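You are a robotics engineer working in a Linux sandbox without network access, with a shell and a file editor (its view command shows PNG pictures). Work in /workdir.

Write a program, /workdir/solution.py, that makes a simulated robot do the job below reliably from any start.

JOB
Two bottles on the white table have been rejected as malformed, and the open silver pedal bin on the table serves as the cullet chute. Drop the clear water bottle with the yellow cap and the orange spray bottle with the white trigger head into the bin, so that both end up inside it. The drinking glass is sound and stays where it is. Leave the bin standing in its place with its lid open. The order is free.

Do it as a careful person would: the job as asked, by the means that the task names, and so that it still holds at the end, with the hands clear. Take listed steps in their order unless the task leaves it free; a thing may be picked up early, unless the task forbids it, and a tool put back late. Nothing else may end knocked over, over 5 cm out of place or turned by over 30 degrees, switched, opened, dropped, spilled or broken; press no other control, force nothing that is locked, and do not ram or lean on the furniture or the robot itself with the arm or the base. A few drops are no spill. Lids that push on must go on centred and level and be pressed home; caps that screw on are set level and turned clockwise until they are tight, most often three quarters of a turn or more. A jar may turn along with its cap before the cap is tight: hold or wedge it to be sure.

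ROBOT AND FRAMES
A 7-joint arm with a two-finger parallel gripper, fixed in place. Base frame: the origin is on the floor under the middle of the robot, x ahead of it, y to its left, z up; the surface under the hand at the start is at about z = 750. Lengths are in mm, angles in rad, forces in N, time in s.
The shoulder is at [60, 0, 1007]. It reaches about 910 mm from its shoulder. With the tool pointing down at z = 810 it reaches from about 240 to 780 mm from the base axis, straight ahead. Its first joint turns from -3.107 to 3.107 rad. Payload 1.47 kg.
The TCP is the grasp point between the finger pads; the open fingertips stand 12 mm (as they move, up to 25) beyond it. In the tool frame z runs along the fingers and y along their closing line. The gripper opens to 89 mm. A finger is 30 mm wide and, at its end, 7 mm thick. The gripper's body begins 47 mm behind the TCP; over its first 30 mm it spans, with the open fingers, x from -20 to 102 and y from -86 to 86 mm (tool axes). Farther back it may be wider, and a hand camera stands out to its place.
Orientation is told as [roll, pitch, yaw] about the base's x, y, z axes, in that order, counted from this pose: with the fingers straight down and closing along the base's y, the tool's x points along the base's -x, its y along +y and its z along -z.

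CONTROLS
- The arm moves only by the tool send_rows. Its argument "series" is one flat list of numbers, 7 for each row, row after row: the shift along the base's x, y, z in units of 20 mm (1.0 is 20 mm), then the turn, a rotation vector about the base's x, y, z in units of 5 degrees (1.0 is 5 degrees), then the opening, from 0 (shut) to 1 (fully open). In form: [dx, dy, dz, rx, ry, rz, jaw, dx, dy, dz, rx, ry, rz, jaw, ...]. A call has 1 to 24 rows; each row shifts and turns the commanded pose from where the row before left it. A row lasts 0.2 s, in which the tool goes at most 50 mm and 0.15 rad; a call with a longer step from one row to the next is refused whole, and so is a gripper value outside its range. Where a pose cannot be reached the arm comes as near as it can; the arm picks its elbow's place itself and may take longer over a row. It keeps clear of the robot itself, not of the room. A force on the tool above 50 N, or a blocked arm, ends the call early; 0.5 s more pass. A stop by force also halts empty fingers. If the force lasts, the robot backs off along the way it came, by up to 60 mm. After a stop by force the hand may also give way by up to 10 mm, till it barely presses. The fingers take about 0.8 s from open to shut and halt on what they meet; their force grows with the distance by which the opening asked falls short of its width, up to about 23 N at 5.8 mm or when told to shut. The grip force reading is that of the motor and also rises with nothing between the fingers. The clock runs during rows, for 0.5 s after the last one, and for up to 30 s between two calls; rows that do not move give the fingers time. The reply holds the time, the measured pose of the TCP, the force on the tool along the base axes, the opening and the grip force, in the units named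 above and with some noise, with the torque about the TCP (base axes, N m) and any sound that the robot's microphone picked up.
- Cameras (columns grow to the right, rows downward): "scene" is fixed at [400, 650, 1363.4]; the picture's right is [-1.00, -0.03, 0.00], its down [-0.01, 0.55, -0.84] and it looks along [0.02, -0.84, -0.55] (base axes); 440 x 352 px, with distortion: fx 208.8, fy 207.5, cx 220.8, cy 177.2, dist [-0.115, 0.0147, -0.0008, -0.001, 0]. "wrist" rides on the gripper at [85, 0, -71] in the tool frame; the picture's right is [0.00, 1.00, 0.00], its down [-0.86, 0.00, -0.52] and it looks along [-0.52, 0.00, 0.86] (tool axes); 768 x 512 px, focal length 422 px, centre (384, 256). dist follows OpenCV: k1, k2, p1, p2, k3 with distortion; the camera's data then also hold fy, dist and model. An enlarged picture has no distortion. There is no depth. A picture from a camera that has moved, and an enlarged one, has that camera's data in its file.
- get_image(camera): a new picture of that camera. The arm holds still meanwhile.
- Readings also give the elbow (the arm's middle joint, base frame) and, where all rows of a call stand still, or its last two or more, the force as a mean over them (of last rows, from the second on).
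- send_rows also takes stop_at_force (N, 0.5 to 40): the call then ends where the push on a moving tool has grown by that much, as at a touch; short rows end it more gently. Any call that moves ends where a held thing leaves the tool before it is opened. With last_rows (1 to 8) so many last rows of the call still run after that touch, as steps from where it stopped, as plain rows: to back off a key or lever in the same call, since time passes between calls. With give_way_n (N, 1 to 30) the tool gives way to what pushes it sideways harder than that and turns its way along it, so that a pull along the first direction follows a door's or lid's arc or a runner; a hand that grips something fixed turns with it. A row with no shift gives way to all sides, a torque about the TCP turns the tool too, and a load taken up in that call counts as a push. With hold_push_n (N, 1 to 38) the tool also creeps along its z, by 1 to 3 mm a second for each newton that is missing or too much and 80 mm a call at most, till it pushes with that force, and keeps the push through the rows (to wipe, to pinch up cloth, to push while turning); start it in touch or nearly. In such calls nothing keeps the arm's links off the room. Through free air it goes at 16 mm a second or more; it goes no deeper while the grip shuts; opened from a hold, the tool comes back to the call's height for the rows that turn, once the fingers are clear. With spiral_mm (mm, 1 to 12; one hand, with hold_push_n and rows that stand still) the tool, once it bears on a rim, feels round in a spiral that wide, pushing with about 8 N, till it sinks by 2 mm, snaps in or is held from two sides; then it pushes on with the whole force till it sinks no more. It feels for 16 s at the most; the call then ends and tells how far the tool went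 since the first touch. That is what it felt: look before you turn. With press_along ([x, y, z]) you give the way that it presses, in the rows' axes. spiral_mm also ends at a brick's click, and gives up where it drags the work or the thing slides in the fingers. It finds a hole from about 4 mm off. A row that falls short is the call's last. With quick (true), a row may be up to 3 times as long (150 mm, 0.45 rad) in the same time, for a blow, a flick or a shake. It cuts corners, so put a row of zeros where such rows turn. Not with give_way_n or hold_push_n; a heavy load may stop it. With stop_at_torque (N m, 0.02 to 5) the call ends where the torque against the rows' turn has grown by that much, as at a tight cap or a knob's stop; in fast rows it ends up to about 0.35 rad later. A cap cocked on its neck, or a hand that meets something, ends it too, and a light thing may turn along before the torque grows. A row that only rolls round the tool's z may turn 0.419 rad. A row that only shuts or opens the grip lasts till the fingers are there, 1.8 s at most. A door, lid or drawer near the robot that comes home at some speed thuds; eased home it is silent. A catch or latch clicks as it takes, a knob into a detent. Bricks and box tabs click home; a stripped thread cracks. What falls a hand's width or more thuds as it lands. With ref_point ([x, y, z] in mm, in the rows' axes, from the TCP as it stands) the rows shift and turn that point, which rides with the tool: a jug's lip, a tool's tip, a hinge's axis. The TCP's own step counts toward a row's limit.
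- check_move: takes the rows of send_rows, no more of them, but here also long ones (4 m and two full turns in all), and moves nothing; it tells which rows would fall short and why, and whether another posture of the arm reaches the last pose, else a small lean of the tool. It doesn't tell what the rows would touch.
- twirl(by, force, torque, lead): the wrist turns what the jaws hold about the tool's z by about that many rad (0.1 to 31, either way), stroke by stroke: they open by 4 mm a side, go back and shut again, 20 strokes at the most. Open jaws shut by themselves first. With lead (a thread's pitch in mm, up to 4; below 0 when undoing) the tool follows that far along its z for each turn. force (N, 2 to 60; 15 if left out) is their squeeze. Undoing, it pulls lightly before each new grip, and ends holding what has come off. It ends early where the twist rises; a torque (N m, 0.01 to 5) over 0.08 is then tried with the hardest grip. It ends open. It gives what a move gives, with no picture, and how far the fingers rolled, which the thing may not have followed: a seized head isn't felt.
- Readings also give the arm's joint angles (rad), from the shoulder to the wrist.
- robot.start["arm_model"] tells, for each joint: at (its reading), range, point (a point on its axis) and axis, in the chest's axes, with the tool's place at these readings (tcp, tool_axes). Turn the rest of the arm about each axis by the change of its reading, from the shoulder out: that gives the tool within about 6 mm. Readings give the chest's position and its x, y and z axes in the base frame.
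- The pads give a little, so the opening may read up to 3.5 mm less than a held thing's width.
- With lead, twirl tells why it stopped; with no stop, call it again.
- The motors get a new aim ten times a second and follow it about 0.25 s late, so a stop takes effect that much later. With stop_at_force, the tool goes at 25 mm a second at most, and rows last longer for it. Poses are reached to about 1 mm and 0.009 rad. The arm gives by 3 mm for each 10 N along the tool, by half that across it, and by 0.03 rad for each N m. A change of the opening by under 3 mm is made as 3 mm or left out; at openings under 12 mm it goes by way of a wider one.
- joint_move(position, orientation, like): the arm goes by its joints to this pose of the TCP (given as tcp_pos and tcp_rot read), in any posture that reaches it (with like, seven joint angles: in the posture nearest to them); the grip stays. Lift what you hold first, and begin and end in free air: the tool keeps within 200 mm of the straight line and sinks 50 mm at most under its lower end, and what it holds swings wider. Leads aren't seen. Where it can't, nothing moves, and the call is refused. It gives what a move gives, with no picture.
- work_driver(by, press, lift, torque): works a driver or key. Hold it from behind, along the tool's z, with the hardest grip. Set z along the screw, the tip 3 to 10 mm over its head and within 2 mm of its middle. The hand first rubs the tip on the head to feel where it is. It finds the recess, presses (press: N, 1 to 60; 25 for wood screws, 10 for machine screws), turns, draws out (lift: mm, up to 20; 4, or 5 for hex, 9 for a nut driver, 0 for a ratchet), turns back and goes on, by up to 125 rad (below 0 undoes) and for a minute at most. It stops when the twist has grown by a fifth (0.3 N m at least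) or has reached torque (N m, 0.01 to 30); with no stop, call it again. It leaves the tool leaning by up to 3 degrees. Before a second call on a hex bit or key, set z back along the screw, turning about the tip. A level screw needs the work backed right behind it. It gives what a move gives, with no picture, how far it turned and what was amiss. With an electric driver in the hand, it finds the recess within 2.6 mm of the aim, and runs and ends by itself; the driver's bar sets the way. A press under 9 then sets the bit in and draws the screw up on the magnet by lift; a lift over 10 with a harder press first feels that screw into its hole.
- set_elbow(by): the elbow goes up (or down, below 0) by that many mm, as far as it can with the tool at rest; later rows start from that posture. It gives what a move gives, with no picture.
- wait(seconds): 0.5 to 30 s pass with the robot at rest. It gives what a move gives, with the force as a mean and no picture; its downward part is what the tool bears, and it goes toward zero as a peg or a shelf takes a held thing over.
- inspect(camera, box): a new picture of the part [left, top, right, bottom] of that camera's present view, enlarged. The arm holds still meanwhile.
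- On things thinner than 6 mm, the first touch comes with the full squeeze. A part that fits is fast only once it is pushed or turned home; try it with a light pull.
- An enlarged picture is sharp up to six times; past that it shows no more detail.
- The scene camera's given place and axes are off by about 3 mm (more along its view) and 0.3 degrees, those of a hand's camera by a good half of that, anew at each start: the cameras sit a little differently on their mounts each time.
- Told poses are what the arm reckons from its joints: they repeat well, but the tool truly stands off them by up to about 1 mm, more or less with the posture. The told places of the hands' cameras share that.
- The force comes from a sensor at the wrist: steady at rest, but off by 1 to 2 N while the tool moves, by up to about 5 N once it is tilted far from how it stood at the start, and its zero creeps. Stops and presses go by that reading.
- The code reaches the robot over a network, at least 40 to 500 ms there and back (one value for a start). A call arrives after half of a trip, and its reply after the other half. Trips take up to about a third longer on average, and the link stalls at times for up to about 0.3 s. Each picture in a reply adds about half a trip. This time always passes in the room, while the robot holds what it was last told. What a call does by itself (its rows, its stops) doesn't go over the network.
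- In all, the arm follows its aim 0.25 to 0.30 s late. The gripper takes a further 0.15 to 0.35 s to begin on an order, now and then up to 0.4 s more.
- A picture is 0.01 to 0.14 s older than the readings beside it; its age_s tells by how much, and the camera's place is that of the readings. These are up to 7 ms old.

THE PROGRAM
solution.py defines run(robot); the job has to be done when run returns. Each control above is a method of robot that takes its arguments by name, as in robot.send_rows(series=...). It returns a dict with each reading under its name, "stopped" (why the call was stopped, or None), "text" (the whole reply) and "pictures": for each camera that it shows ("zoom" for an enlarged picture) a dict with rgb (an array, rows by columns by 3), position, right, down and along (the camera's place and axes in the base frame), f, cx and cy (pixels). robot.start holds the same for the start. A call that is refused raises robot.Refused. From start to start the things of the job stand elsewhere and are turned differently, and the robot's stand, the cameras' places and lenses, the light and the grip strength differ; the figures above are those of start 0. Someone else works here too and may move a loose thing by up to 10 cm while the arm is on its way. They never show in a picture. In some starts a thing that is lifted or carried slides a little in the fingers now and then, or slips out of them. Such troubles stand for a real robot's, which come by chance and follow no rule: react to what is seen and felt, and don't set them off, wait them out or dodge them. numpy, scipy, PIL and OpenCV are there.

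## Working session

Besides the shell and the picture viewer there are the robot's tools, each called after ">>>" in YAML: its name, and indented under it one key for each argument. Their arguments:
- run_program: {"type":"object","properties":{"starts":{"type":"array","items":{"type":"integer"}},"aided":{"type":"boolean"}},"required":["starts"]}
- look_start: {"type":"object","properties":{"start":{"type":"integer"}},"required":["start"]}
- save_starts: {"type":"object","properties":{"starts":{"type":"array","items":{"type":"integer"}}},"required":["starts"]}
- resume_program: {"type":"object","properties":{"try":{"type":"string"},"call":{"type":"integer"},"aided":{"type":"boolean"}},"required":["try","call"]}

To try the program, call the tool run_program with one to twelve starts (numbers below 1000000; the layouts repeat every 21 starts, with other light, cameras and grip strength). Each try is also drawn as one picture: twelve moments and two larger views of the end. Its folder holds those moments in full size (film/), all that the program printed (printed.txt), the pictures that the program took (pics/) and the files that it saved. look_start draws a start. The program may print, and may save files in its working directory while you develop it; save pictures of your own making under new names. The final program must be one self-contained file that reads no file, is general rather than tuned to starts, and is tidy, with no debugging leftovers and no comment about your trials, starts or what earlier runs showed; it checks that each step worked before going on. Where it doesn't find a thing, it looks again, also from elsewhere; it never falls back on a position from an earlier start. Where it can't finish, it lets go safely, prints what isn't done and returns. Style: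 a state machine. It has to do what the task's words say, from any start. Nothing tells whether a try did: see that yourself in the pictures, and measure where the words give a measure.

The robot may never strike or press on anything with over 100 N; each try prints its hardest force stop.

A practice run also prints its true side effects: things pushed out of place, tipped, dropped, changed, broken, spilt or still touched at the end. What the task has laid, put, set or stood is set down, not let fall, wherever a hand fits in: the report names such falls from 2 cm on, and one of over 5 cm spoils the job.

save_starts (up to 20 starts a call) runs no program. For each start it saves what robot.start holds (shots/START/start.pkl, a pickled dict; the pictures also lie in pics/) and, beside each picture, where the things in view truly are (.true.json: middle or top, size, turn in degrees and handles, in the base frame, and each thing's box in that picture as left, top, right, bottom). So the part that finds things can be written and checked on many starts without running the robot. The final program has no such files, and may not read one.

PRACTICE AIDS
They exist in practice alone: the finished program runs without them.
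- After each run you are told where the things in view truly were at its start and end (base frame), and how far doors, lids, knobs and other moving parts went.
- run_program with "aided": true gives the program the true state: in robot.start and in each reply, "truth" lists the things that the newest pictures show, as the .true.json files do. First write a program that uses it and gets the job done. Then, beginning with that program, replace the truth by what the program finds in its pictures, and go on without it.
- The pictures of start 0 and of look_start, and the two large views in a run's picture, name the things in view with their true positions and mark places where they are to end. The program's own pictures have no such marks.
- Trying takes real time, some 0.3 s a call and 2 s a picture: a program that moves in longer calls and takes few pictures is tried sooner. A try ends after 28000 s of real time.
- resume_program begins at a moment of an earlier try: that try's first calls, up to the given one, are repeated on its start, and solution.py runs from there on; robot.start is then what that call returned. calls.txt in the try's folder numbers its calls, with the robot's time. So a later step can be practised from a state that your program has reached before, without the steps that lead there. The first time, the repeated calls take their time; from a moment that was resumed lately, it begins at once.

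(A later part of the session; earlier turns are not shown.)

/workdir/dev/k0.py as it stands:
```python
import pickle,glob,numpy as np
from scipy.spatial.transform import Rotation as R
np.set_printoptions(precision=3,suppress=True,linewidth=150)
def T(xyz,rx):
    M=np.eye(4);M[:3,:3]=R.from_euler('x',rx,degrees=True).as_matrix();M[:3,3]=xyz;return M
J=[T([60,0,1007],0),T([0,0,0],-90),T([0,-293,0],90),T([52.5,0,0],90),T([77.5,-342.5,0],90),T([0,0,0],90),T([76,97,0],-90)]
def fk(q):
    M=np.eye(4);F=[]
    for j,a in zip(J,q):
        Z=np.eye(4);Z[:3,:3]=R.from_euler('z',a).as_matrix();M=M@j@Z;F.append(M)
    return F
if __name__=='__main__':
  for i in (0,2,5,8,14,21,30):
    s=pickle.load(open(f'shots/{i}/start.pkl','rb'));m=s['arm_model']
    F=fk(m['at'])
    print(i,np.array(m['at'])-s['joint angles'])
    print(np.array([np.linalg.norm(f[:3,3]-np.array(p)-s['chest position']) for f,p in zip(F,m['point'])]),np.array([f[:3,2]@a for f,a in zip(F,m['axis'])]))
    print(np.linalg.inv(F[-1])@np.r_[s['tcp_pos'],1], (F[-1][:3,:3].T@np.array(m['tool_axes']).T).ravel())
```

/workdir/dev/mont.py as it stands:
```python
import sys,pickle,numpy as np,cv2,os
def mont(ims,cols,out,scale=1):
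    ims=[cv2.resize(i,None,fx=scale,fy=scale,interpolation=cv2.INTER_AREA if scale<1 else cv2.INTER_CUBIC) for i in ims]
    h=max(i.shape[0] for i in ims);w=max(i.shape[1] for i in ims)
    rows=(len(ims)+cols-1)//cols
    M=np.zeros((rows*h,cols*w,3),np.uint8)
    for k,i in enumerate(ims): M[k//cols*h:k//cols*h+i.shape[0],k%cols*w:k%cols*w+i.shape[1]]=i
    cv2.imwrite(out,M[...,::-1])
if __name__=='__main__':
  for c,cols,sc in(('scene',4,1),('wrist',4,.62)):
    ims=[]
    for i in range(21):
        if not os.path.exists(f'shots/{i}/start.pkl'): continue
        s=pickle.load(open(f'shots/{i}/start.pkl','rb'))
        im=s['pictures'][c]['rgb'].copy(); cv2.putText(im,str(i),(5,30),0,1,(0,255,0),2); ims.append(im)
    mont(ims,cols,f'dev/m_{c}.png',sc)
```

```bash
cd /workdir; cat > dev/k1.py <<'E'
import sys;sys.path.insert(0,'dev')
from k0 import *
from scipy.optimize import least_squares
for i in (0,2,5,8,14,21,30):
    s=pickle.load(open(f'shots/{i}/start.pkl','rb'));m=s['arm_model']
    def res(c):
        q=np.array(m['at']);q[3]=c[0]-q[3];q[5]+=c[1];q[4]+=c[2]
        F=fk(q); return np.concatenate([f[:3,3]-np.array(p)-s['chest position'] for f,p in zip(F,m['point'])])
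    r=least_squares(res,[2.7,0,0]);c=r.x
    q=np.array(m['at']);q[3]=c[0]-q[3];q[5]+=c[1];q[4]+=c[2];F=fk(q)
    print(i,r.x,np.abs(r.fun).max(),np.array([f[:3,2]@a for f,a in zip(F,m['axis'])]))
    print(np.linalg.inv(F[-1])@np.r_[s['tcp_pos'],1], (F[-1][:3,:3].T@np.array(m['tool_axes']).T).ravel())
E
python3 dev/k1.py
```

```text
0 [ 3.141  0.    -0.001] 0.1298710358120161 [ 1.  1.  1. -1.  1.  1.  1.]
[  0.052   0.149 149.783   1.   ] [ 1.     0.    -0.    -0.     1.     0.001  0.    -0.001  1.   ]
2 [ 3.141  0.    -0.   ] 0.14049860642899006 [ 1.  1.  1. -1.  1.  1.  1.]
[  0.087   0.104 149.592   1.   ] [ 1.     0.     0.    -0.     1.     0.001 -0.    -0.001  1.   ]
5 [ 3.142 -0.001 -0.   ] 0.13435267218172556 [ 1.  1.  1. -1.  1.  1.  1.]
[  0.464   0.109 149.821   1.   ] [ 1.     0.     0.001 -0.     1.     0.001 -0.001 -0.001  1.   ]
8 [ 3.142 -0.001  0.   ] 0.06448458444253902 [ 1.  1.  1. -1.  1.  1.  1.]
[  0.175   0.132 149.896   1.   ] [ 1. -0.  0.  0.  1.  0. -0. -0.  1.]
14 [ 3.141 -0.001 -0.001] 0.1457296557749487 [ 1.  1.  1. -1.  1.  1.  1.]
[ -0.301   0.111 149.798   1.   ] [ 1.     0.001 -0.    -0.001  1.     0.001  0.    -0.001  1.   ]
21 [ 3.142 -0.001 -0.   ] 0.14959467816557606 [ 1.  1.  1. -1.  1.  1.  1.]
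[  0.244  -0.009 149.677   1.   ] [ 1.     0.     0.001 -0.     1.    -0.    -0.001  0.     1.   ]
30 [3.142 0.    0.001] 0.13920447379543646 [ 1.  1.  1. -1.  1.  1.  1.]
[ -0.255  -0.045 149.6     1.   ] [ 1.    -0.    -0.001  0.     1.     0.     0.001 -0.     1.   ]
```

View /workdir/runs/003_start2/pics/000_scene.png

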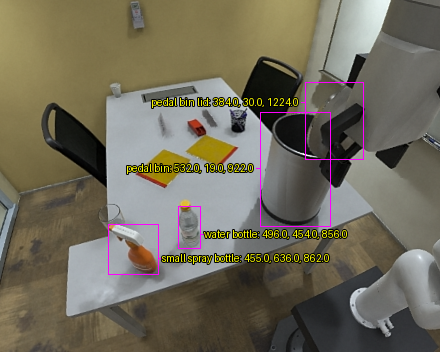

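```bash
cd /workdir; cat > dev/kin.py <<'E'
import numpy as np, cv2, pickle, time
from scipy.spatial.transform import Rotation
np.set_printoptions(precision=3,suppress=True,linewidth=170)
DOWN=np.diag([-1.,1.,-1.])
OFFS=np.array([[60,0,1007],[0,0,0],[0,-293,0],[52.5,0,0],[77.5,-342.5,0],[0,0,0],[76,97,0]],float)
TW=Rotation.from_euler('x',np.array([0,-90,90,90,90,90,-90])[:,None],degrees=True).as_matrix()
SIGN=np.array([1,1,1,-1,1,1,1.]);ZERO=np.array([0,0,0,np.pi,0,0,0])
LIM=np.array([[-3.05433, 3.05433], [-2.02458, 2.05949], [-3.05433, 3.05433], [-0.05236, 3.15905], [-3.05433, 3.05433], [-1.65806, 3.10669], [-3.05433, 3.05433]])
def frames(q):
    q=np.atleast_2d(q);n=len(q);a=q*SIGN+ZERO
    Z=np.zeros((n,7,3,3));Z[...,0,0]=Z[...,1,1]=np.cos(a);Z[...,1,0]=np.sin(a);Z[...,0,1]=-np.sin(a);Z[...,2,2]=1
    R=np.broadcast_to(np.eye(3),(n,3,3));p=np.zeros((n,3));Rs=[];ps=[]
    for j in range(7):
        p=p+R@OFFS[j];R=R@TW[j]@Z[:,j];Rs.append(R);ps.append(p)
    Rs.append(R);ps.append(p+149.8*R[:,:,2])
    return np.stack(ps,1),np.stack(Rs,1)
def ik(p,R,q0,it=60,rest=None):
    q=np.array(np.atleast_2d(q0),float)
    for k in range(it):
        P,F=frames(q)
        e=np.concatenate([(p-P[:,7])/300,Rotation.from_matrix(R@F[:,7].transpose(0,2,1)).as_rotvec()],1)
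        ax=F[:,:7,:,2]*SIGN[:,None]
        J=np.concatenate([np.cross(ax,(P[:,7:]-P[:,:7])/300),ax],2).transpose(0,2,1)
        d=(J.transpose(0,2,1)@np.linalg.solve(J@J.transpose(0,2,1)+1e-3*np.eye(6),e[...,None]))[...,0]
        d*=np.minimum(1,0.3/(np.abs(d).max(1,keepdims=True)+1e-9))
        q=np.clip(q+d,LIM[:,0]+.05,LIM[:,1]-.05)
    return q,np.linalg.norm(e,axis=1)
def rpy(R): return Rotation.from_matrix(R@DOWN).as_euler('xyz')
def from_rpy(a): return Rotation.from_euler('xyz',a).as_matrix()@DOWN
def toolR(az,lean,spin=0): return Rotation.from_euler('ZYZ',[az,-lean,spin]).as_matrix()@DOWN
def jmove(robot,q):
    P,F=frames(q)
    return robot.joint_move(position=P[0,7].tolist(),orientation=rpy(F[0,7]).tolist(),like=[float(x) for x in q])
def line(robot,r,p,R,jaw,step=25,**kw):
    d=np.array(p)-r['tcp_pos'];w=Rotation.from_matrix(R@from_rpy(r['tcp_rot']).T).as_rotvec()
    n=int(max(1,np.ceil(np.linalg.norm(d)/step),np.ceil(np.linalg.norm(w)/.1)))
    row=list(d/n/20)+list(np.degrees(w)/n/5)+[jaw]
    while n>0:
        r=robot.send_rows(series=[float(x) for x in row]*min(n,24),**kw);n-=24
        if r['stopped']:break
    return r
def brief(r): return {k:r[k] for k in('clock','tcp_pos','tcp_rot','force','wrist_torque','grip_width','finger_force','joint angles','stopped')}
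E
cat dev/kin.py - > solution.py <<'E'
def run(robot):
    import os
    print(os.getcwd(), os.listdir('.'))
    r=robot.start
    print(r['truth'])
    z=robot.inspect(camera='scene',box=[230,0,360,110]); print(z.keys(), z['text'], {k:(v if k!='rgb' else v.shape) for k,v in z['pictures']['zoom'].items()})
    robot.inspect(camera='scene',box=[160,235,280,325])
    robot.inspect(camera='scene',box=[150,40,270,215])
    print(robot.check_move(series=[0,0,5,0,0,0,1,20,0,0,0,0,0,1]))
    q=np.array(r['joint angles'])
    for p,R in [([300,300,1200],toolR(.7,0)),([336,370,1100],toolR(.9,0))]:
        s,e=ik(np.array(p,float),R,q);q=s[0]
        r=jmove(robot,q);print(q,e,r['text'])
        robot.get_image(camera='wrist')
    r=line(robot,r,[336,370,955],toolR(.9,0),1);print(r['text'],r['pictures'].keys())
    r=robot.send_rows(series=[0,0,0,0,0,0,0]);print(brief(r))
    robot.inspect(camera='scene',box=[190,130,350,325])
    r=line(robot,r,[336,370,1000],toolR(.9,0),0);print(brief(r))
    r=robot.wait(seconds=1);print(brief(r))
    robot.get_image(camera='wrist')
    r=line(robot,r,[336,370,1200],toolR(.9,0),0);print(brief(r))
    r=line(robot,r,[380,150,1330],toolR(.4,.5),0);print(brief(r))
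    r=robot.wait(seconds=1);print(brief(r))
    print(robot.get_image(camera='scene')['truth'])
    r=line(robot,r,[400,-150,1330],toolR(-.4,.5),0);print(brief(r))
    print(robot.get_image(camera='wrist')['truth'])
    r=line(robot,r,[457,-173,1250],toolR(-.4,0),0);print(brief(r))
    robot.get_image(camera='wrist')
    r=robot.send_rows(series=[0,0,0,0,0,0,1]);print(r['text'])
    r=robot.wait(seconds=2);print(r['text'])
    print(robot.get_image(camera='wrist')['truth'])
    r=line(robot,r,[400,200,1250],toolR(.4,0),1);print(brief(r))
    a=np.radians(149-180)
    r=line(robot,r,[469,371,1100],toolR(a,0),1);print(brief(r))
    print(robot.get_image(camera='wrist')['truth'])
E
```

```text
(no output)
```

>>> run_program:
  starts: [0]
  aided: true

```text
start 0: the program ran to its end; ended at 38 s after 28 calls; force stops 0; side effects: none; picture: runs/004_start0/film.png
truly, at the start (base frame, mm): water bottle middle [336.0, 370.0, 856.0], turned -82.0 degrees; pedal bin middle [457.0, -173.0, 922.0], turned -176.0 degrees; small spray bottle middle [469.0, 371.0, 862.0], turned 149.0 degrees; lid middle [336.0, 370.0, 960.0], turned -82.0 degrees
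truly, at the end (base frame, mm): water bottle middle [406.0, -137.0, 882.0], turned -153.0 degrees; pedal bin middle [457.0, -173.0, 922.0], turned -176.0 degrees; small spray bottle middle [469.0, 371.0, 862.0], turned 149.0 degrees; small spray bottle trigger middle [496.0, 355.0, 930.0], turned to -0.0 degrees (shut 0.0, open 20.0); tumbler middle [560.0, 550.0, 796.0], turned -90.0 degrees
truly, parts that move: small spray bottle trigger turns from 0 (shut) to 20 (open) degrees: -0 at the start, -0 to -0 on the way, -0 at the end; pedal turns from 0 (shut) to 6 (open) degrees: -0 at the start, -0 to -0 on the way, -0 at the end; pedal bin lid turns from 0 (shut) to 94 (open) degrees: 94 at the start, 94 to 94 on the way, 94 at the end
.002, 0.003, -0.398]
force: [-0.2, 0.1, -0.1]
mean force: [-0.19, 0.07, -0.03]
wrist_torque: [-0.02, -0.02, 0.0]
grip_width: 88.4
finger_force: 0.0
joint angles: [1.791, -0.733, -1.096, 1.042, -0.883, 2.267, -2.581]
elbow: [144.0, -164.0, 1240.9]
chest position: [0.0, 0.0, 1006.9]
chest axes: [[1.0, 0.0, 0.0], [0.0, 1.0, 0.0], [0.0, 0.0, 1.0]]
[{'name': 'water bottle', 'centre': [406.0, -137.0, 882.0], 'size': [64.0, 64.0, 213.0], 'yaw': -153.0, 'tilt': 20, 'foot_top_z': [767.0, 997.0]}, {'name': 'pedal bin', 'centre': [457.0, -173.0, 922.0], 'size': [250.0, 250.0, 345.0], 'yaw': -176.0, 'tilt': 0, 'foot_top_z': [750.0, 1095.0]}, {'name': 'small spray bottle', 'centre': [469.0, 371.0, 862.0], 'size': [99.0, 52.0, 225.0], 'yaw': 149.0, 'tilt': 0, 'foot_top_z': [750.0, 975.0]}, {'name': 'pedal bin lid', 'centre': [467.0, -321.0, 1224.0], 'handles': [[467.0, -318.0, 1360.0]], 'moves': 'turns', 'axis': [1.0, 0.07, 0.0], 'pivot': [465.0, -298.0, 1099.0], 'now': 94.0, 'shut_open': [0.0, 94.0]}, {'name': 'lid', 'centre': [378.0, -115.0, 979.0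], 'size': [32.0, 32.0, 13.0], 'yaw': -153.0, 'tilt': 20, 'foot_top_z': [966.0, 992.0]}]
{'clock': 34.8, 'tcp_pos': [399.6, 199.1, 1250.1], 'tcp_rot': [0.0, 0.004, 0.396], 'force': [-0.2, 0.1, -0.2], 'wrist_torque': [-0.01, -0.04, 0.0], 'grip_width': 88.4, 'finger_force': 0.0, 'joint angles': [2.313, -0.548, -1.077, 1.26, -0.555, 2.094, -2.532], 'stopped': None}
{'clock': 37.6, 'tcp_pos': [468.4, 371.8, 1099.8], 'tcp_rot': [0.001, -0.004, -0.536], 'force': [-0.4, 0.1, 0.1], 'wrist_torque': [-0.02, -0.05, -0.02], 'grip_width': 88.4, 'finger_force': 0.0, 'joint angles': [3.03, -0.578, -1.841, 1.272, -0.562, 1.676, -1.531], 'stopped': None}
[{'name': 'water bottle', 'centre': [406.0, -137.0, 882.0], 'size': [64.0, 64.0, 213.0], 'yaw': -153.0, 'tilt': 20, 'foot_top_z': [767.0, 997.0]}, {'name': 'pedal bin', 'centre': [457.0, -173.0, 922.0], 'size': [250.0, 250.0, 345.0], 'yaw': -176.0, 'tilt': 0, 'foot_top_z': [750.0, 1095.0]}, {'name': 'small spray bottle', 'centre': [469.0, 371.0, 862.0], 'size': [99.0, 52.0, 225.0], 'yaw': 149.0, 'tilt': 0, 'foot_top_z': [750.0, 975.0]}, {'name': 'small spray bottle trigger', 'centre': [496.0, 355.0, 930.0], 'handles': [[502.0, 351.0, 925.0]], 'moves': 'turns', 'axis': [0.51, 0.86, 0.0], 'pivot': [492.0, 357.0, 953.0], 'now': -0.0, 'shut_open': [0.0, 20.0]}, {'name': 'tumbler', 'centre': [560.0, 550.0, 796.0], 'size': [80.0, 78.0, 92.0], 'yaw': -90.0, 'tilt': 0, 'foot_top_z': [750.0, 842.0]}]
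```

```bash
cd /workdir; cut -c1-420 runs/004_start0/printed.txt | grep -v chest | head -90; ls runs/004_start0 runs/004_start0/pics; cat runs/004_start0/calls.txt | cut -c1-100
```

```text
/workdir/runs/004_start0 ['.link', 'solution.py', 'printed.txt', 'pics']
[{'name': 'water bottle', 'centre': [336.0, 370.0, 856.0], 'size': [64.0, 64.0, 213.0], 'yaw': -82.0, 'tilt': 0, 'foot_top_z': [750.0, 963.0]}, {'name': 'pedal bin', 'centre': [457.0, -173.0, 922.0], 'size': [250.0, 250.0, 345.0], 'yaw': -176.0, 'tilt': 0, 'foot_top_z': [750.0, 1095.0]}, {'name': 'small spray bottle', 'centre': [469.0, 371.0, 862.0], 'size': [99.0, 52.0, 225.0], 'yaw': 149.0, 'tilt': 0, 'foot_top_z':
dict_keys(['stopped', 'text', '2.50 times; it has an f, cx and cy of its own', 'truth', 'pictures']) 2.50 times; it has an f, cx and cy of its own {'position': array([ 400. ,  650. , 1363.4]), 'right': array([-1.   , -0.027,  0.   ]), 'down': array([-0.015,  0.547, -0.837]), 'along': array([ 0.022, -0.837, -0.547]), 'f': 521.8, 'cx': 3.8, 'cy': 521.7, 'age_s': 0.121, 'rgb': (351, 440, 3)}
{'stopped': None, 'text': 'would fall short: row 1, 2 (row 1: the arm is stretched; short by 5.0 mm and 0.0 rad; no clear posture reaches the last pose from here)', 'would fall short': 'row 1, 2 (row 1: the arm is stretched; short by 5.0 mm and 0.0 rad; no clear posture reaches the last pose from here)', 'truth': [{'name': 'water bottle', 'centre': [336.0, 370.0, 856.0], 'size': [64.0, 64.0, 213.0], 'yaw': -82.0, 'ti
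[ 1.443 -0.249 -0.435  1.594 -0.106  1.772 -2.843] [0.] clock: 3.1
tcp_pos: [300.3, 299.4, 1200.7]
tcp_rot: [-0.002, 0.0, 0.701]
force: [0.1, 0.2, 0.1]
wrist_torque: [-0.03, 0.01, -0.01]
grip_width: 88.8
finger_force: 0.1
joint angles: [1.393, -0.243, -0.396, 1.592, -0.098, 1.773, -2.855]
elbow: [76.1, -26.9, 1302.9]
[ 1.613 -0.066 -0.655  1.718 -0.04   1.476 -3.004] [0.075] clock: 4.8
tcp_pos: [336.4, 369.2, 1099.8]
tcp_rot: [0.002, 0.002, 0.827]
force: [-0.2, 0.3, 0.1]
wrist_torque: [-0.03, -0.02, 0.01]
grip_width: 88.8
finger_force: 0.0
joint angles: [1.616, -0.066, -0.66, 1.717, -0.04, 1.478, -3.009]
elbow: [91.0, 22.9, 1301.9]
clock: 6.9
tcp_pos: [335.6, 369.2, 955.7]
tcp_rot: [-0.002, 0.0, 0.899]
force: [-0.2, -0.5, 0.8]
wrist_torque: [0.06, -0.03, 0.01]
grip_width: 88.8
finger_force: 0.1
joint angles: [2.143, -0.045, -1.199, 2.093, -0.051, 1.066, -3.072]
elbow: [98.2, 31.0, 1301.1]
joints allow a turn about the tool's z of: [6.109, -0.698]
{'clock': 9.4, 'tcp_pos': [335.4, 370.6, 955.7], 'tcp_rot': [-0.002, 0.002, 0.901], 'force': [-0.2, -0.6, 0.6], 'wrist_torque': [-0.09, 0.09, 0.0], 'grip_width': 30.9, 'finger_force': 22.8, 'joint angles': [2.142, -0.031, -1.199, 2.087, -0.037, 1.068, -3.082], 'stopped': None}
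{'clock': 10.9, 'tcp_pos': [336.2, 369.6, 999.3], 'tcp_rot': [-0.002, -0.002, 0.899], 'force': [0.4, 0.4, -5.4], 'wrist_torque': [-0.03, 0.02, -0.02], 'grip_width': 30.9, 'finger_force': 22.8, 'joint angles': [2.21, -0.15, -1.22, 1.998, -0.152, 1.197, -2.991], 'stopped': None}
{'clock': 12.5, 'tcp_pos': [336.3, 369.5, 999.2], 'tcp_rot': [0.0, -0.002, 0.899], 'force': [-0.1, 0.2, -5.1], 'wrist_torque': [-0.04, 0.0, -0.01], 'grip_width': 30.9, 'finger_force': 22.9, 'joint angles': [2.21, -0.152, -1.218, 2.0, -0.154, 1.196, -2.99], 'stopped': None}
{'clock': 15.3, 'tcp_pos': [336.0, 371.4, 1200.2], 'tcp_rot': [0.0, -0.002, 0.899], 'force': [-0.2, 0.0, -5.6], 'wrist_torque': [0.0, -0.01, -0.01], 'grip_width': 30.9, 'finger_force': 22.7, 'joint angles': [2.862, -0.239, -1.684, 1.288, -0.246, 1.815, -2.927], 'stopped': None}
{'clock': 18.4, 'tcp_pos': [379.8, 149.6, 1330.5], 'tcp_rot': [-0.003, -0.492, 0.403], 'force': [0.3, 0.1, -5.7], 'wrist_torque': [-0.08, 0.17, -0.02], 'grip_width': 30.9, 'finger_force': 22.3, 'joint angles': [1.789, -0.744, -0.483, 1.56, -0.756, 1.838, -2.538], 'stopped': None}
{'clock': 20.0, 'tcp_pos': [379.9, 149.8, 1329.9], 'tcp_rot': [0.0, -0.497, 0.403], 'force': [-0.3, 0.3, -5.2], 'wrist_torque': [-0.11, 0.14, -0.04], 'grip_width': 30.9, 'finger_force': 23.4, 'joint angles': [1.789, -0.75, -0.482, 1.571, -0.757, 1.831, -2.534], 'stopped': None}
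[{'name': 'water bottle', 'centre': [410.0, 162.0, 1236.0], 'size': [64.0, 64.0, 213.0], 'yaw': -107.0, 'tilt': 19, 'foot_top_z': [1121.0, 1352.0]}, {'name': 'pedal bin', 'centre': [457.0, -173.0, 922.0], 'size': [250.0, 250.0, 345.0], 'yaw': -176.0, 'tilt': 0, 'foot_top_z': [750.0, 1095.0]}, {'name': 'small spray bottle', 'centre': [469.0, 371.0, 862.0], 'size': [99.0, 52.0, 225.0], 'yaw': 149.0, 'tilt': 0, 'foot_to
{'clock': 23.6, 'tcp_pos': [399.5, -150.5, 1329.6], 'tcp_rot': [0.0, -0.504, -0.401], 'force': [-0.1, 0.7, -5.2], 'wrist_torque': [0.01, 0.16, -0.07], 'grip_width': 30.9, 'finger_force': 23.2, 'joint angles': [1.388, -0.909, -0.494, 1.51, -1.066, 2.056, -2.423], 'stopped': None}
[{'name': 'water bottle', 'centre': [427.0, -162.0, 1235.0], 'size': [64.0, 64.0, 213.0], 'yaw': -153.0, 'tilt': 18, 'foot_top_z': [1120.0, 1351.0]}, {'name': 'pedal bin', 'centre': [457.0, -173.0, 922.0], 'size': [250.0, 250.0, 345.0], 'yaw': -176.0, 'tilt': 0, 'foot_top_z': [750.0, 1095.0]}, {'name': 'small spray bottle', 'centre': [469.0, 371.0, 862.0], 'size': [99.0, 52.0, 225.0], 'yaw': 149.0, 'tilt': 0, 'foot_t
{'clock': 26.0, 'tcp_pos': [457.8, -173.9, 1250.1], 'tcp_rot': [-0.004, 0.0, -0.4], 'force': [-0.3, 0.2, -5.3], 'wrist_torque': [-0.09, -0.15, 0.0], 'grip_width': 30.9, 'finger_force': 23.3, 'joint angles': [1.785, -0.733, -1.093, 1.047, -0.887, 2.264, -2.58], 'stopped': None}
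clock: 27.9
tcp_pos: [457.2, -173.4, 1250.7]
tcp_rot: [-0.002, 0.003, -0.398]
force: [-0.2, 0.0, -0.1]
mean force: [-0.27, 0.11, -1.59]
wrist_torque: [0.0, -0.02, 0.0]
grip_width: 88.4
finger_force: 0.0
joint angles: [1.791, -0.733, -1.096, 1.042, -0.883, 2.267, -2.581]
elbow: [144.0, -164.0, 1240.9]
joints allow a turn about the tool's z of: [6.109, -0.524]
heard: thud
clock: 30.6
tcp_pos: [457.2, -173.4, 1250.7]
tcp_rot: [-0.002, 0.003, -0.398]
force: [-0.2, 0.1, -0.1]
mean force: [-0.19, 0.07, -0.03]
wrist_torque: [-0.02, -0.02, 0.0]
grip_width: 88.4
finger_force: 0.0
joint angles: [1.791, -0.733, -1.096, 1.042, -0.883, 2.267, -2.581]
elbow: [144.0, -164.0, 1240.9]
[{'name': 'water bottle', 'centre': [406.0, -137.0, 882.0], 'size': [64.0, 64.0, 213.0], 'yaw': -153.0, 'tilt': 20, 'foot_top_z': [767.0, 997.0]}, {'name': 'pedal bin', 'centre': [457.0, -173.0, 922.0], 'size': [250.0, 250.0, 345.0], 'yaw': -176.0, 'tilt': 0, 'foot_top_z': [750.0, 1095.0]}, {'name': 'small spray bottle', 'centre': [469.0, 371.0, 862.0], 'size': [99.0, 52.0, 225.0], 'yaw': 149.0, 'tilt': 0, 'foot_top_
{'clock': 34.8, 'tcp_pos': [399.6, 199.1, 1250.1], 'tcp_rot': [0.0, 0.004, 0.396], 'force': [-0.2, 0.1, -0.2], 'wrist_torque': [-0.01, -0.04, 0.0], 'grip_width': 88.4, 'finger_force': 0.0, 'joint angles': [2.313, -0.548, -1.077, 1.26, -0.555, 2.094, -2.532], 'stopped': None}
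{'clock': 37.6, 'tcp_pos': [468.4, 371.8, 1099.8], 'tcp_rot': [0.001, -0.004, -0.536], 'force': [-0.4, 0.1, 0.1], 'wrist_torque': [-0.02, -0.05, -0.02], 'grip_width': 88.4, 'finger_force': 0.0, 'joint angles': [3.03, -0.578, -1.841, 1.272, -0.562, 1.676, -1.531], 'stopped': None}
[{'name': 'water bottle', 'centre': [406.0, -137.0, 882.0], 'size': [64.0, 64.0, 213.0], 'yaw': -153.0, 'tilt': 20, 'foot_top_z': [767.0, 997.0]}, {'name': 'pedal bin', 'centre': [457.0, -173.0, 922.0], 'size': [250.0, 250.0, 345.0], 'yaw': -176.0, 'tilt': 0, 'foot_top_z': [750.0, 1095.0]}, {'name': 'small spray bottle', 'centre': [469.0, 371.0, 862.0], 'size': [99.0, 52.0, 225.0], 'yaw': 149.0, 'tilt': 0, 'foot_top_
runs/004_start0:
calls.txt
film
film.png
pics
printed.txt
solution.py

runs/004_start0/pics:
000_scene.json
000_scene.png
000_wrist.json
000_wrist.png
001_zoom.json
001_zoom.png
002_zoom.json
002_zoom.png
003_zoom.json
003_zoom.png
006_wrist.json
006_wrist.png
008_wrist.json
008_wrist.png
012_zoom.json
012_zoom.png
016_wrist.json
016_wrist.png
021_scene.json
021_scene.png
023_wrist.json
023_wrist.png
026_wrist.json
026_wrist.png
029_wrist.json
029_wrist.png
033_wrist.json
033_wrist.png
1 0.1 s inspect
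2 0.4 s inspect
3 0.6 s inspect
4 0.9 s check_move
5 3.1 s joint_move
6 3.3 s get_image
7 4.8 s joint_move
8 4.9 s get_image
9 6.9 s send_rows
10 9.4 s send_rows
11 9.6 s inspect
12 10.9 s send_rows
13 12.5 s wait
14 12.7 s get_image
15 15.3 s send_rows
16 18.4 s send_rows
17 20.0 s wait
18 20.2 s get_image
19 23.6 s send_rows
20 23.8 s get_image
21 26.0 s send_rows
22 26.1 s get_image
23 27.9 s send_rows
24 30.6 s wait
25 30.8 s get_image
26 34.8 s send_rows
27 37.6 s send_rows
28 37.8 s get_image
```

View /workdir/runs/004_start0/film.png

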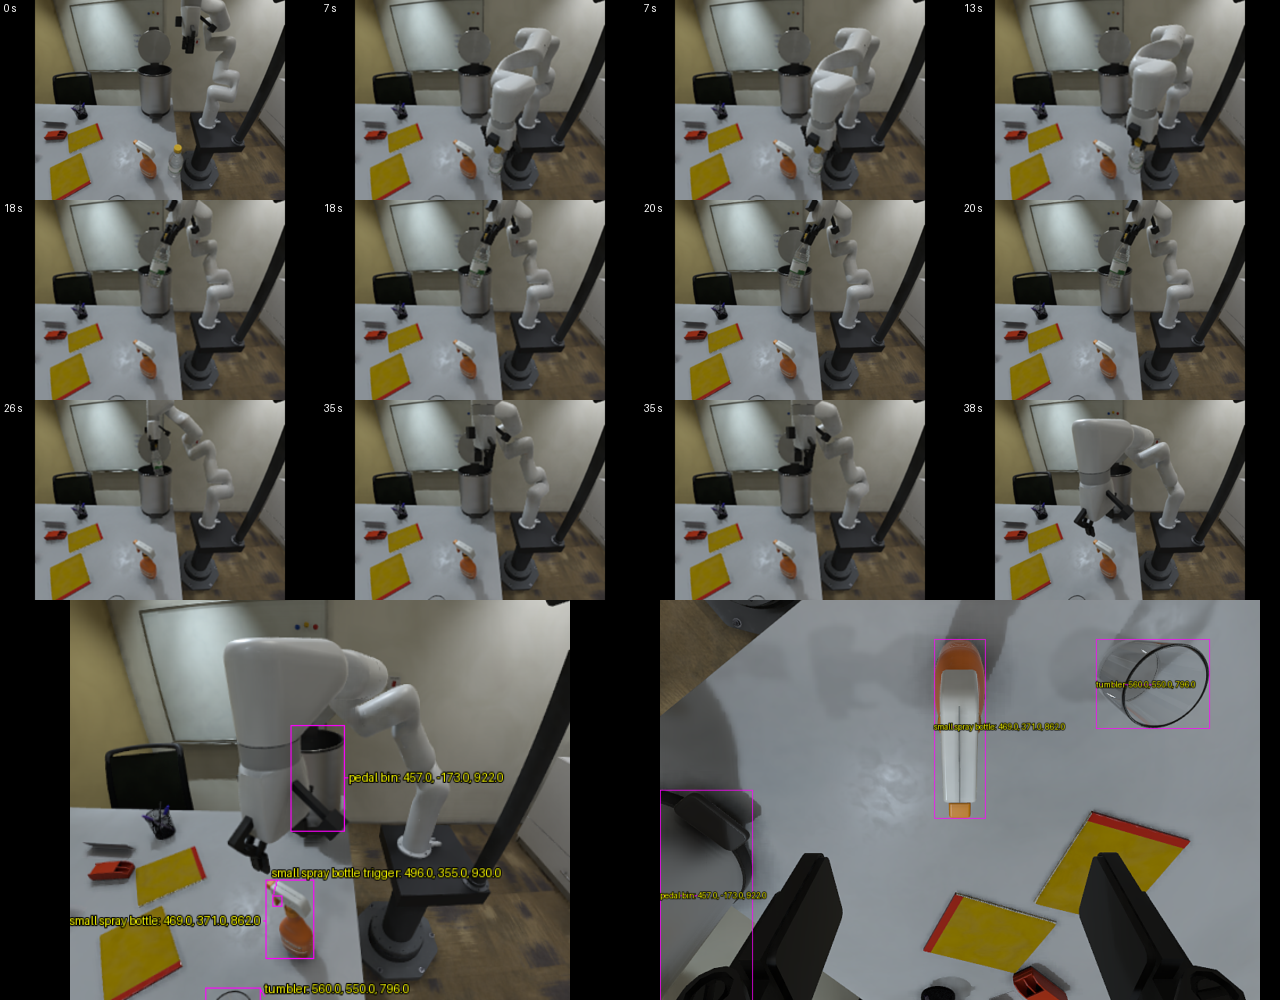

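```bash
cd /workdir; cat > dev/mm.py <<'E'
import sys,cv2;sys.path.insert(0,'dev')
from mont import mont
out,cols,sc=sys.argv[1],int(sys.argv[2]),float(sys.argv[3])
ims=[]
for f in sys.argv[4:]:
    im=cv2.imread(f)[...,::-1].copy(); cv2.putText(im,'/'.join(f.split('/')[-3::2]),(5,20),0,.55,(0,255,0),1); ims.append(im)
mont(ims,cols,out,sc)
E
python3 dev/mm.py dev/a.png 2 2 runs/004_start0/pics/*zoom.png; python3 dev/mm.py dev/b.png 2 1 runs/004_start0/pics/0{06,08,16,23,26,29}_wrist.png
```

```text
(no output)
```

View /workdir/dev/a.png

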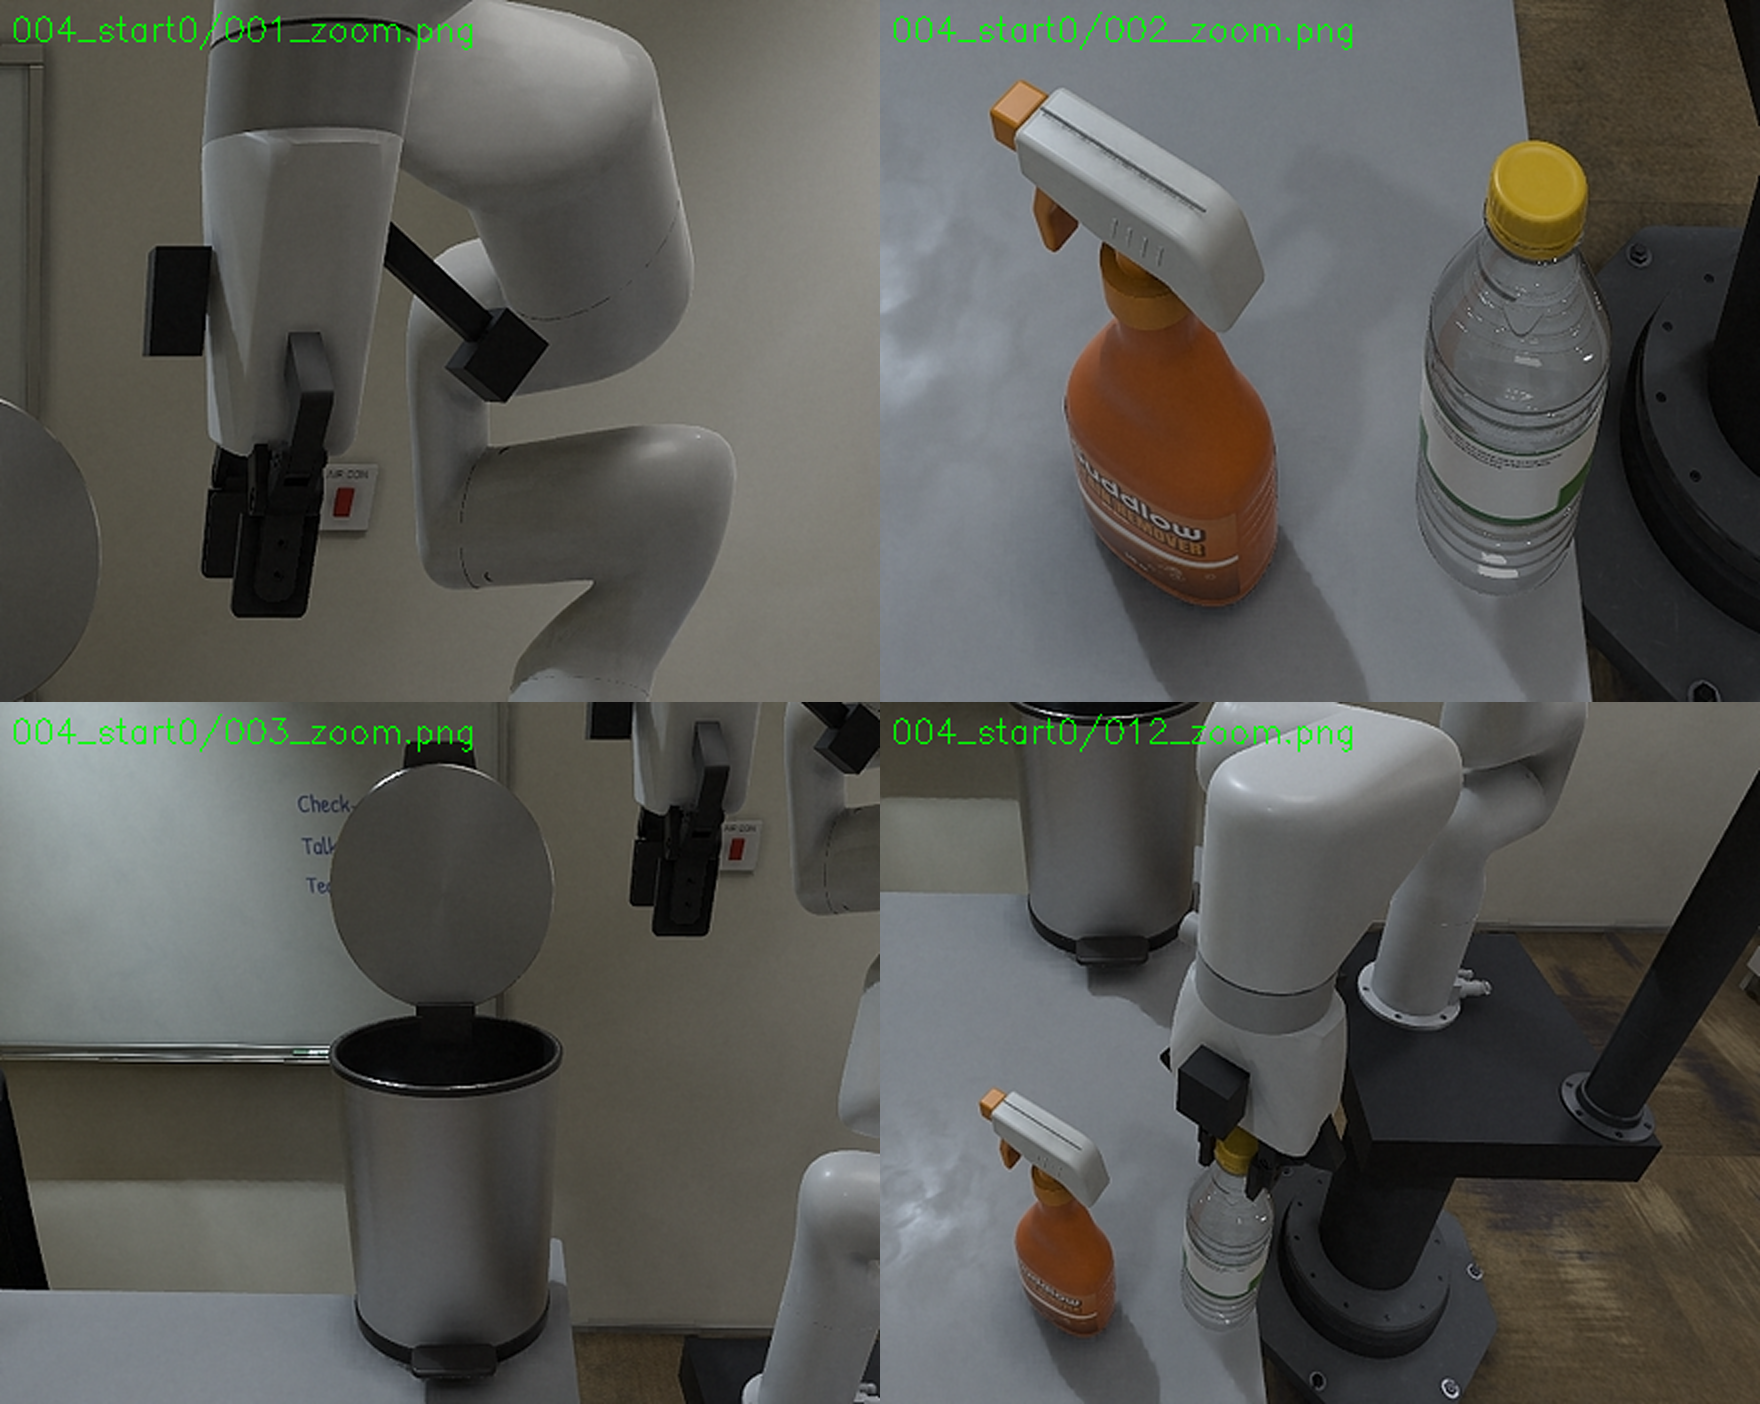

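View /workdir/dev/b.png

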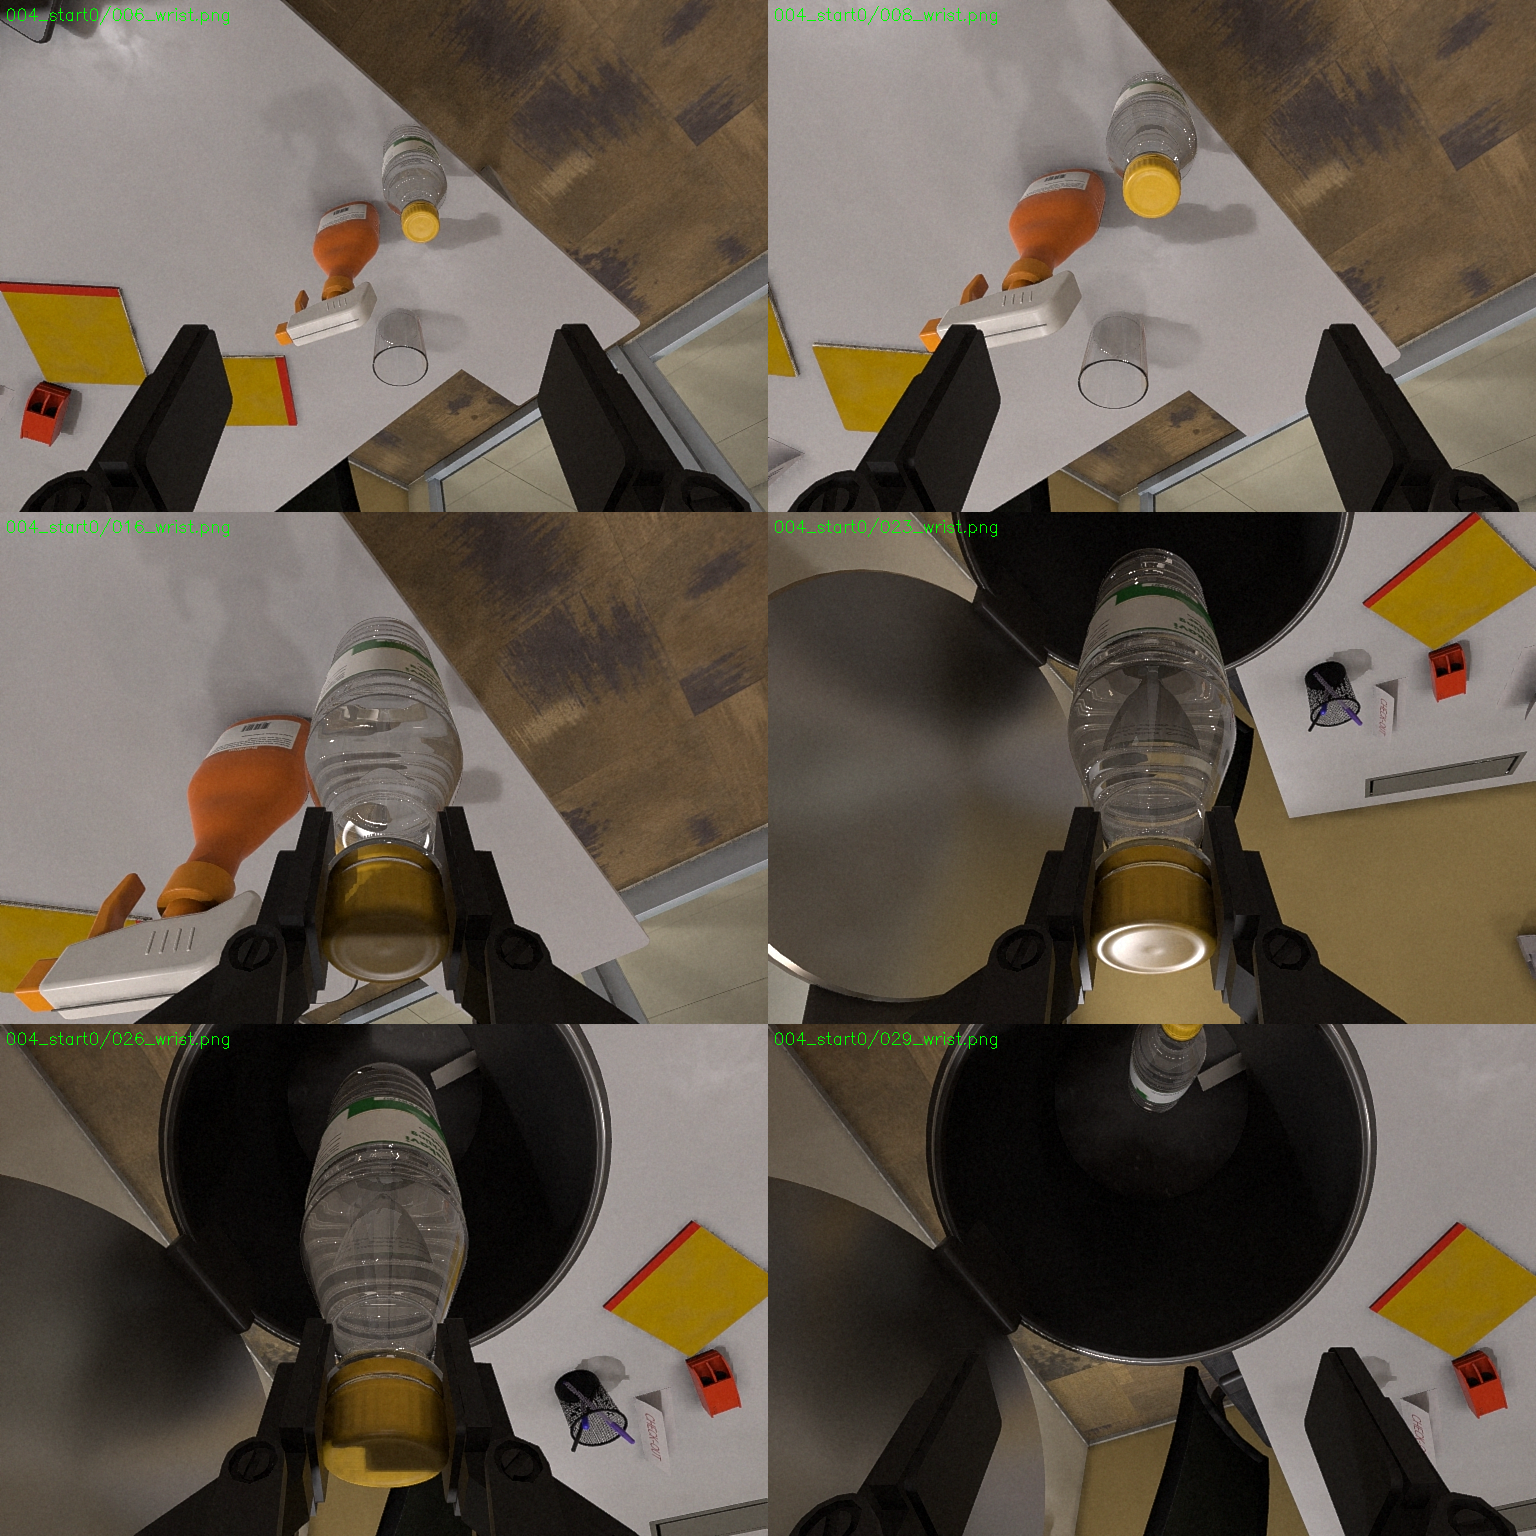

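```bash
cd /workdir; cat dev/kin.py - > solution.py <<'E'
def run(robot):
    r=robot.start;log=[]
    def snap(r,cam,box=None):
        g=robot.inspect(camera=cam,box=box) if box else robot.get_image(camera=cam)
        log.append(dict(q=r['joint angles'],w=r['grip_width'],cam=cam,pic=list(g['pictures'].values())[0],truth=g['truth']))
        pickle.dump(log,open('log.pkl','wb'))
    def go(p,R):
        az=np.arctan2(p[1],p[0]-60)
        s,e=ik(np.array(p,float),R,[az,0,0,1.7,0,1,0]);r=jmove(robot,s[0]);print(s[0],e,brief(r));return r
    r=line(robot,r,[250,250,1300],toolR(0,0),1)
    q=np.array(r['joint angles']);q[6]=0;r=jmove(robot,q);print(brief(r))
    r=go([400,250,1300],toolR(.65,.55));snap(r,'wrist');snap(r,'scene')
    r=go([500,120,1200],toolR(.26,.55));snap(r,'wrist');snap(r,'scene');snap(r,'scene',[120,0,340,176])
    r=go([700,120,1200],toolR(0,1.57));snap(r,'scene');snap(r,'scene',[90,0,310,176])
    r=robot.send_rows(series=[0,0,0,0,0,0,.35]);snap(r,'scene',[90,50,210,146]);snap(r,'wrist')
    q=np.array(r['joint angles']);q[6]+=1.3;r=jmove(robot,q);snap(r,'scene',[90,50,210,146])
    r=robot.send_rows(series=[0,0,0,0,0,0,1]);snap(r,'scene',[90,50,210,146])
    r=go([500,120,1100],toolR(.26,0));snap(r,'scene')
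    r=go([400,190,1100],toolR(1.03,0,0)@np.eye(3)) if False else r
    print('done')
E
sed -i 's/def toolR(az,lean,spin=0)/def toolR(az,lean,spin=np.pi)/; s/r=line(robot,r,\[250,250,1300\],toolR(0,0),1)/r=line(robot,r,[250,250,1300],toolR(0,0,0),1)/' solution.py
python3 - <<'E'
s=open('solution.py').read()
s=s.replace("""    r=go([400,190,1100],toolR(1.03,0,0)@np.eye(3)) if False else r
""","""    R=toolR(1.03+.35,0,0)
    s,e=ik(np.array([420,200,1100.]),R,[.5,0,0,1.7,0,1,2.3]);r=jmove(robot,s[0]);print(e,brief(r))
    r=line(robot,r,[420,200,900],R,1);snap(r,'wrist');snap(r,'scene')
    r=line(robot,r,[420,220,880],toolR(1.03+.1,.45,0),1);snap(r,'wrist');snap(r,'scene');print(brief(r))
    r=line(robot,r,[420,200,1080],R,1);snap(r,'wrist')
    r=line(robot,r,[440,350,1100],R,1);snap(r,'wrist')
    R=toolR(np.radians(-31),0)
    r=go([469,371,1100],R);snap(r,'wrist')
    r=line(robot,r,[463,375,960],R,1);snap(r,'wrist')
    r=robot.send_rows(series=[0,0,0,0,0,0,0]);print(brief(r))
    r=robot.wait(seconds=1);print(brief(r))
    r=line(robot,r,[463,375,1020],R,0)
    r=robot.wait(seconds=1);print(brief(r));snap(r,'wrist')
    r=line(robot,r,[463,200,1100],R,0)
    r=line(robot,r,[400,150,1300],toolR(0,0),0)
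    r=robot.wait(seconds=1);print(brief(r));snap(r,'scene',[150,40,290,152]);print(log[-1]['truth'])
    r=line(robot,r,[400,150,1300],toolR(1.57,0),0)
    r=robot.wait(seconds=1);print(brief(r));snap(r,'scene',[150,40,290,152]);print(log[-1]['truth'])
    r=line(robot,r,[400,150,1300],toolR(0,0),0)
    for l in (.3,.6,.9,1.2):
        r=line(robot,r,[400+l*200,150,1300],toolR(0,l),0)
        r=robot.wait(seconds=1);print(brief(r))
    snap(r,'scene');print(log[-1]['truth'])
""")
open('solution.py','w').write(s)
E
sed -i 's/def toolR(az,lean,spin=0)/def toolR(az,lean,spin=np.pi)/' dev/kin.py
```

```text
(no output)
```

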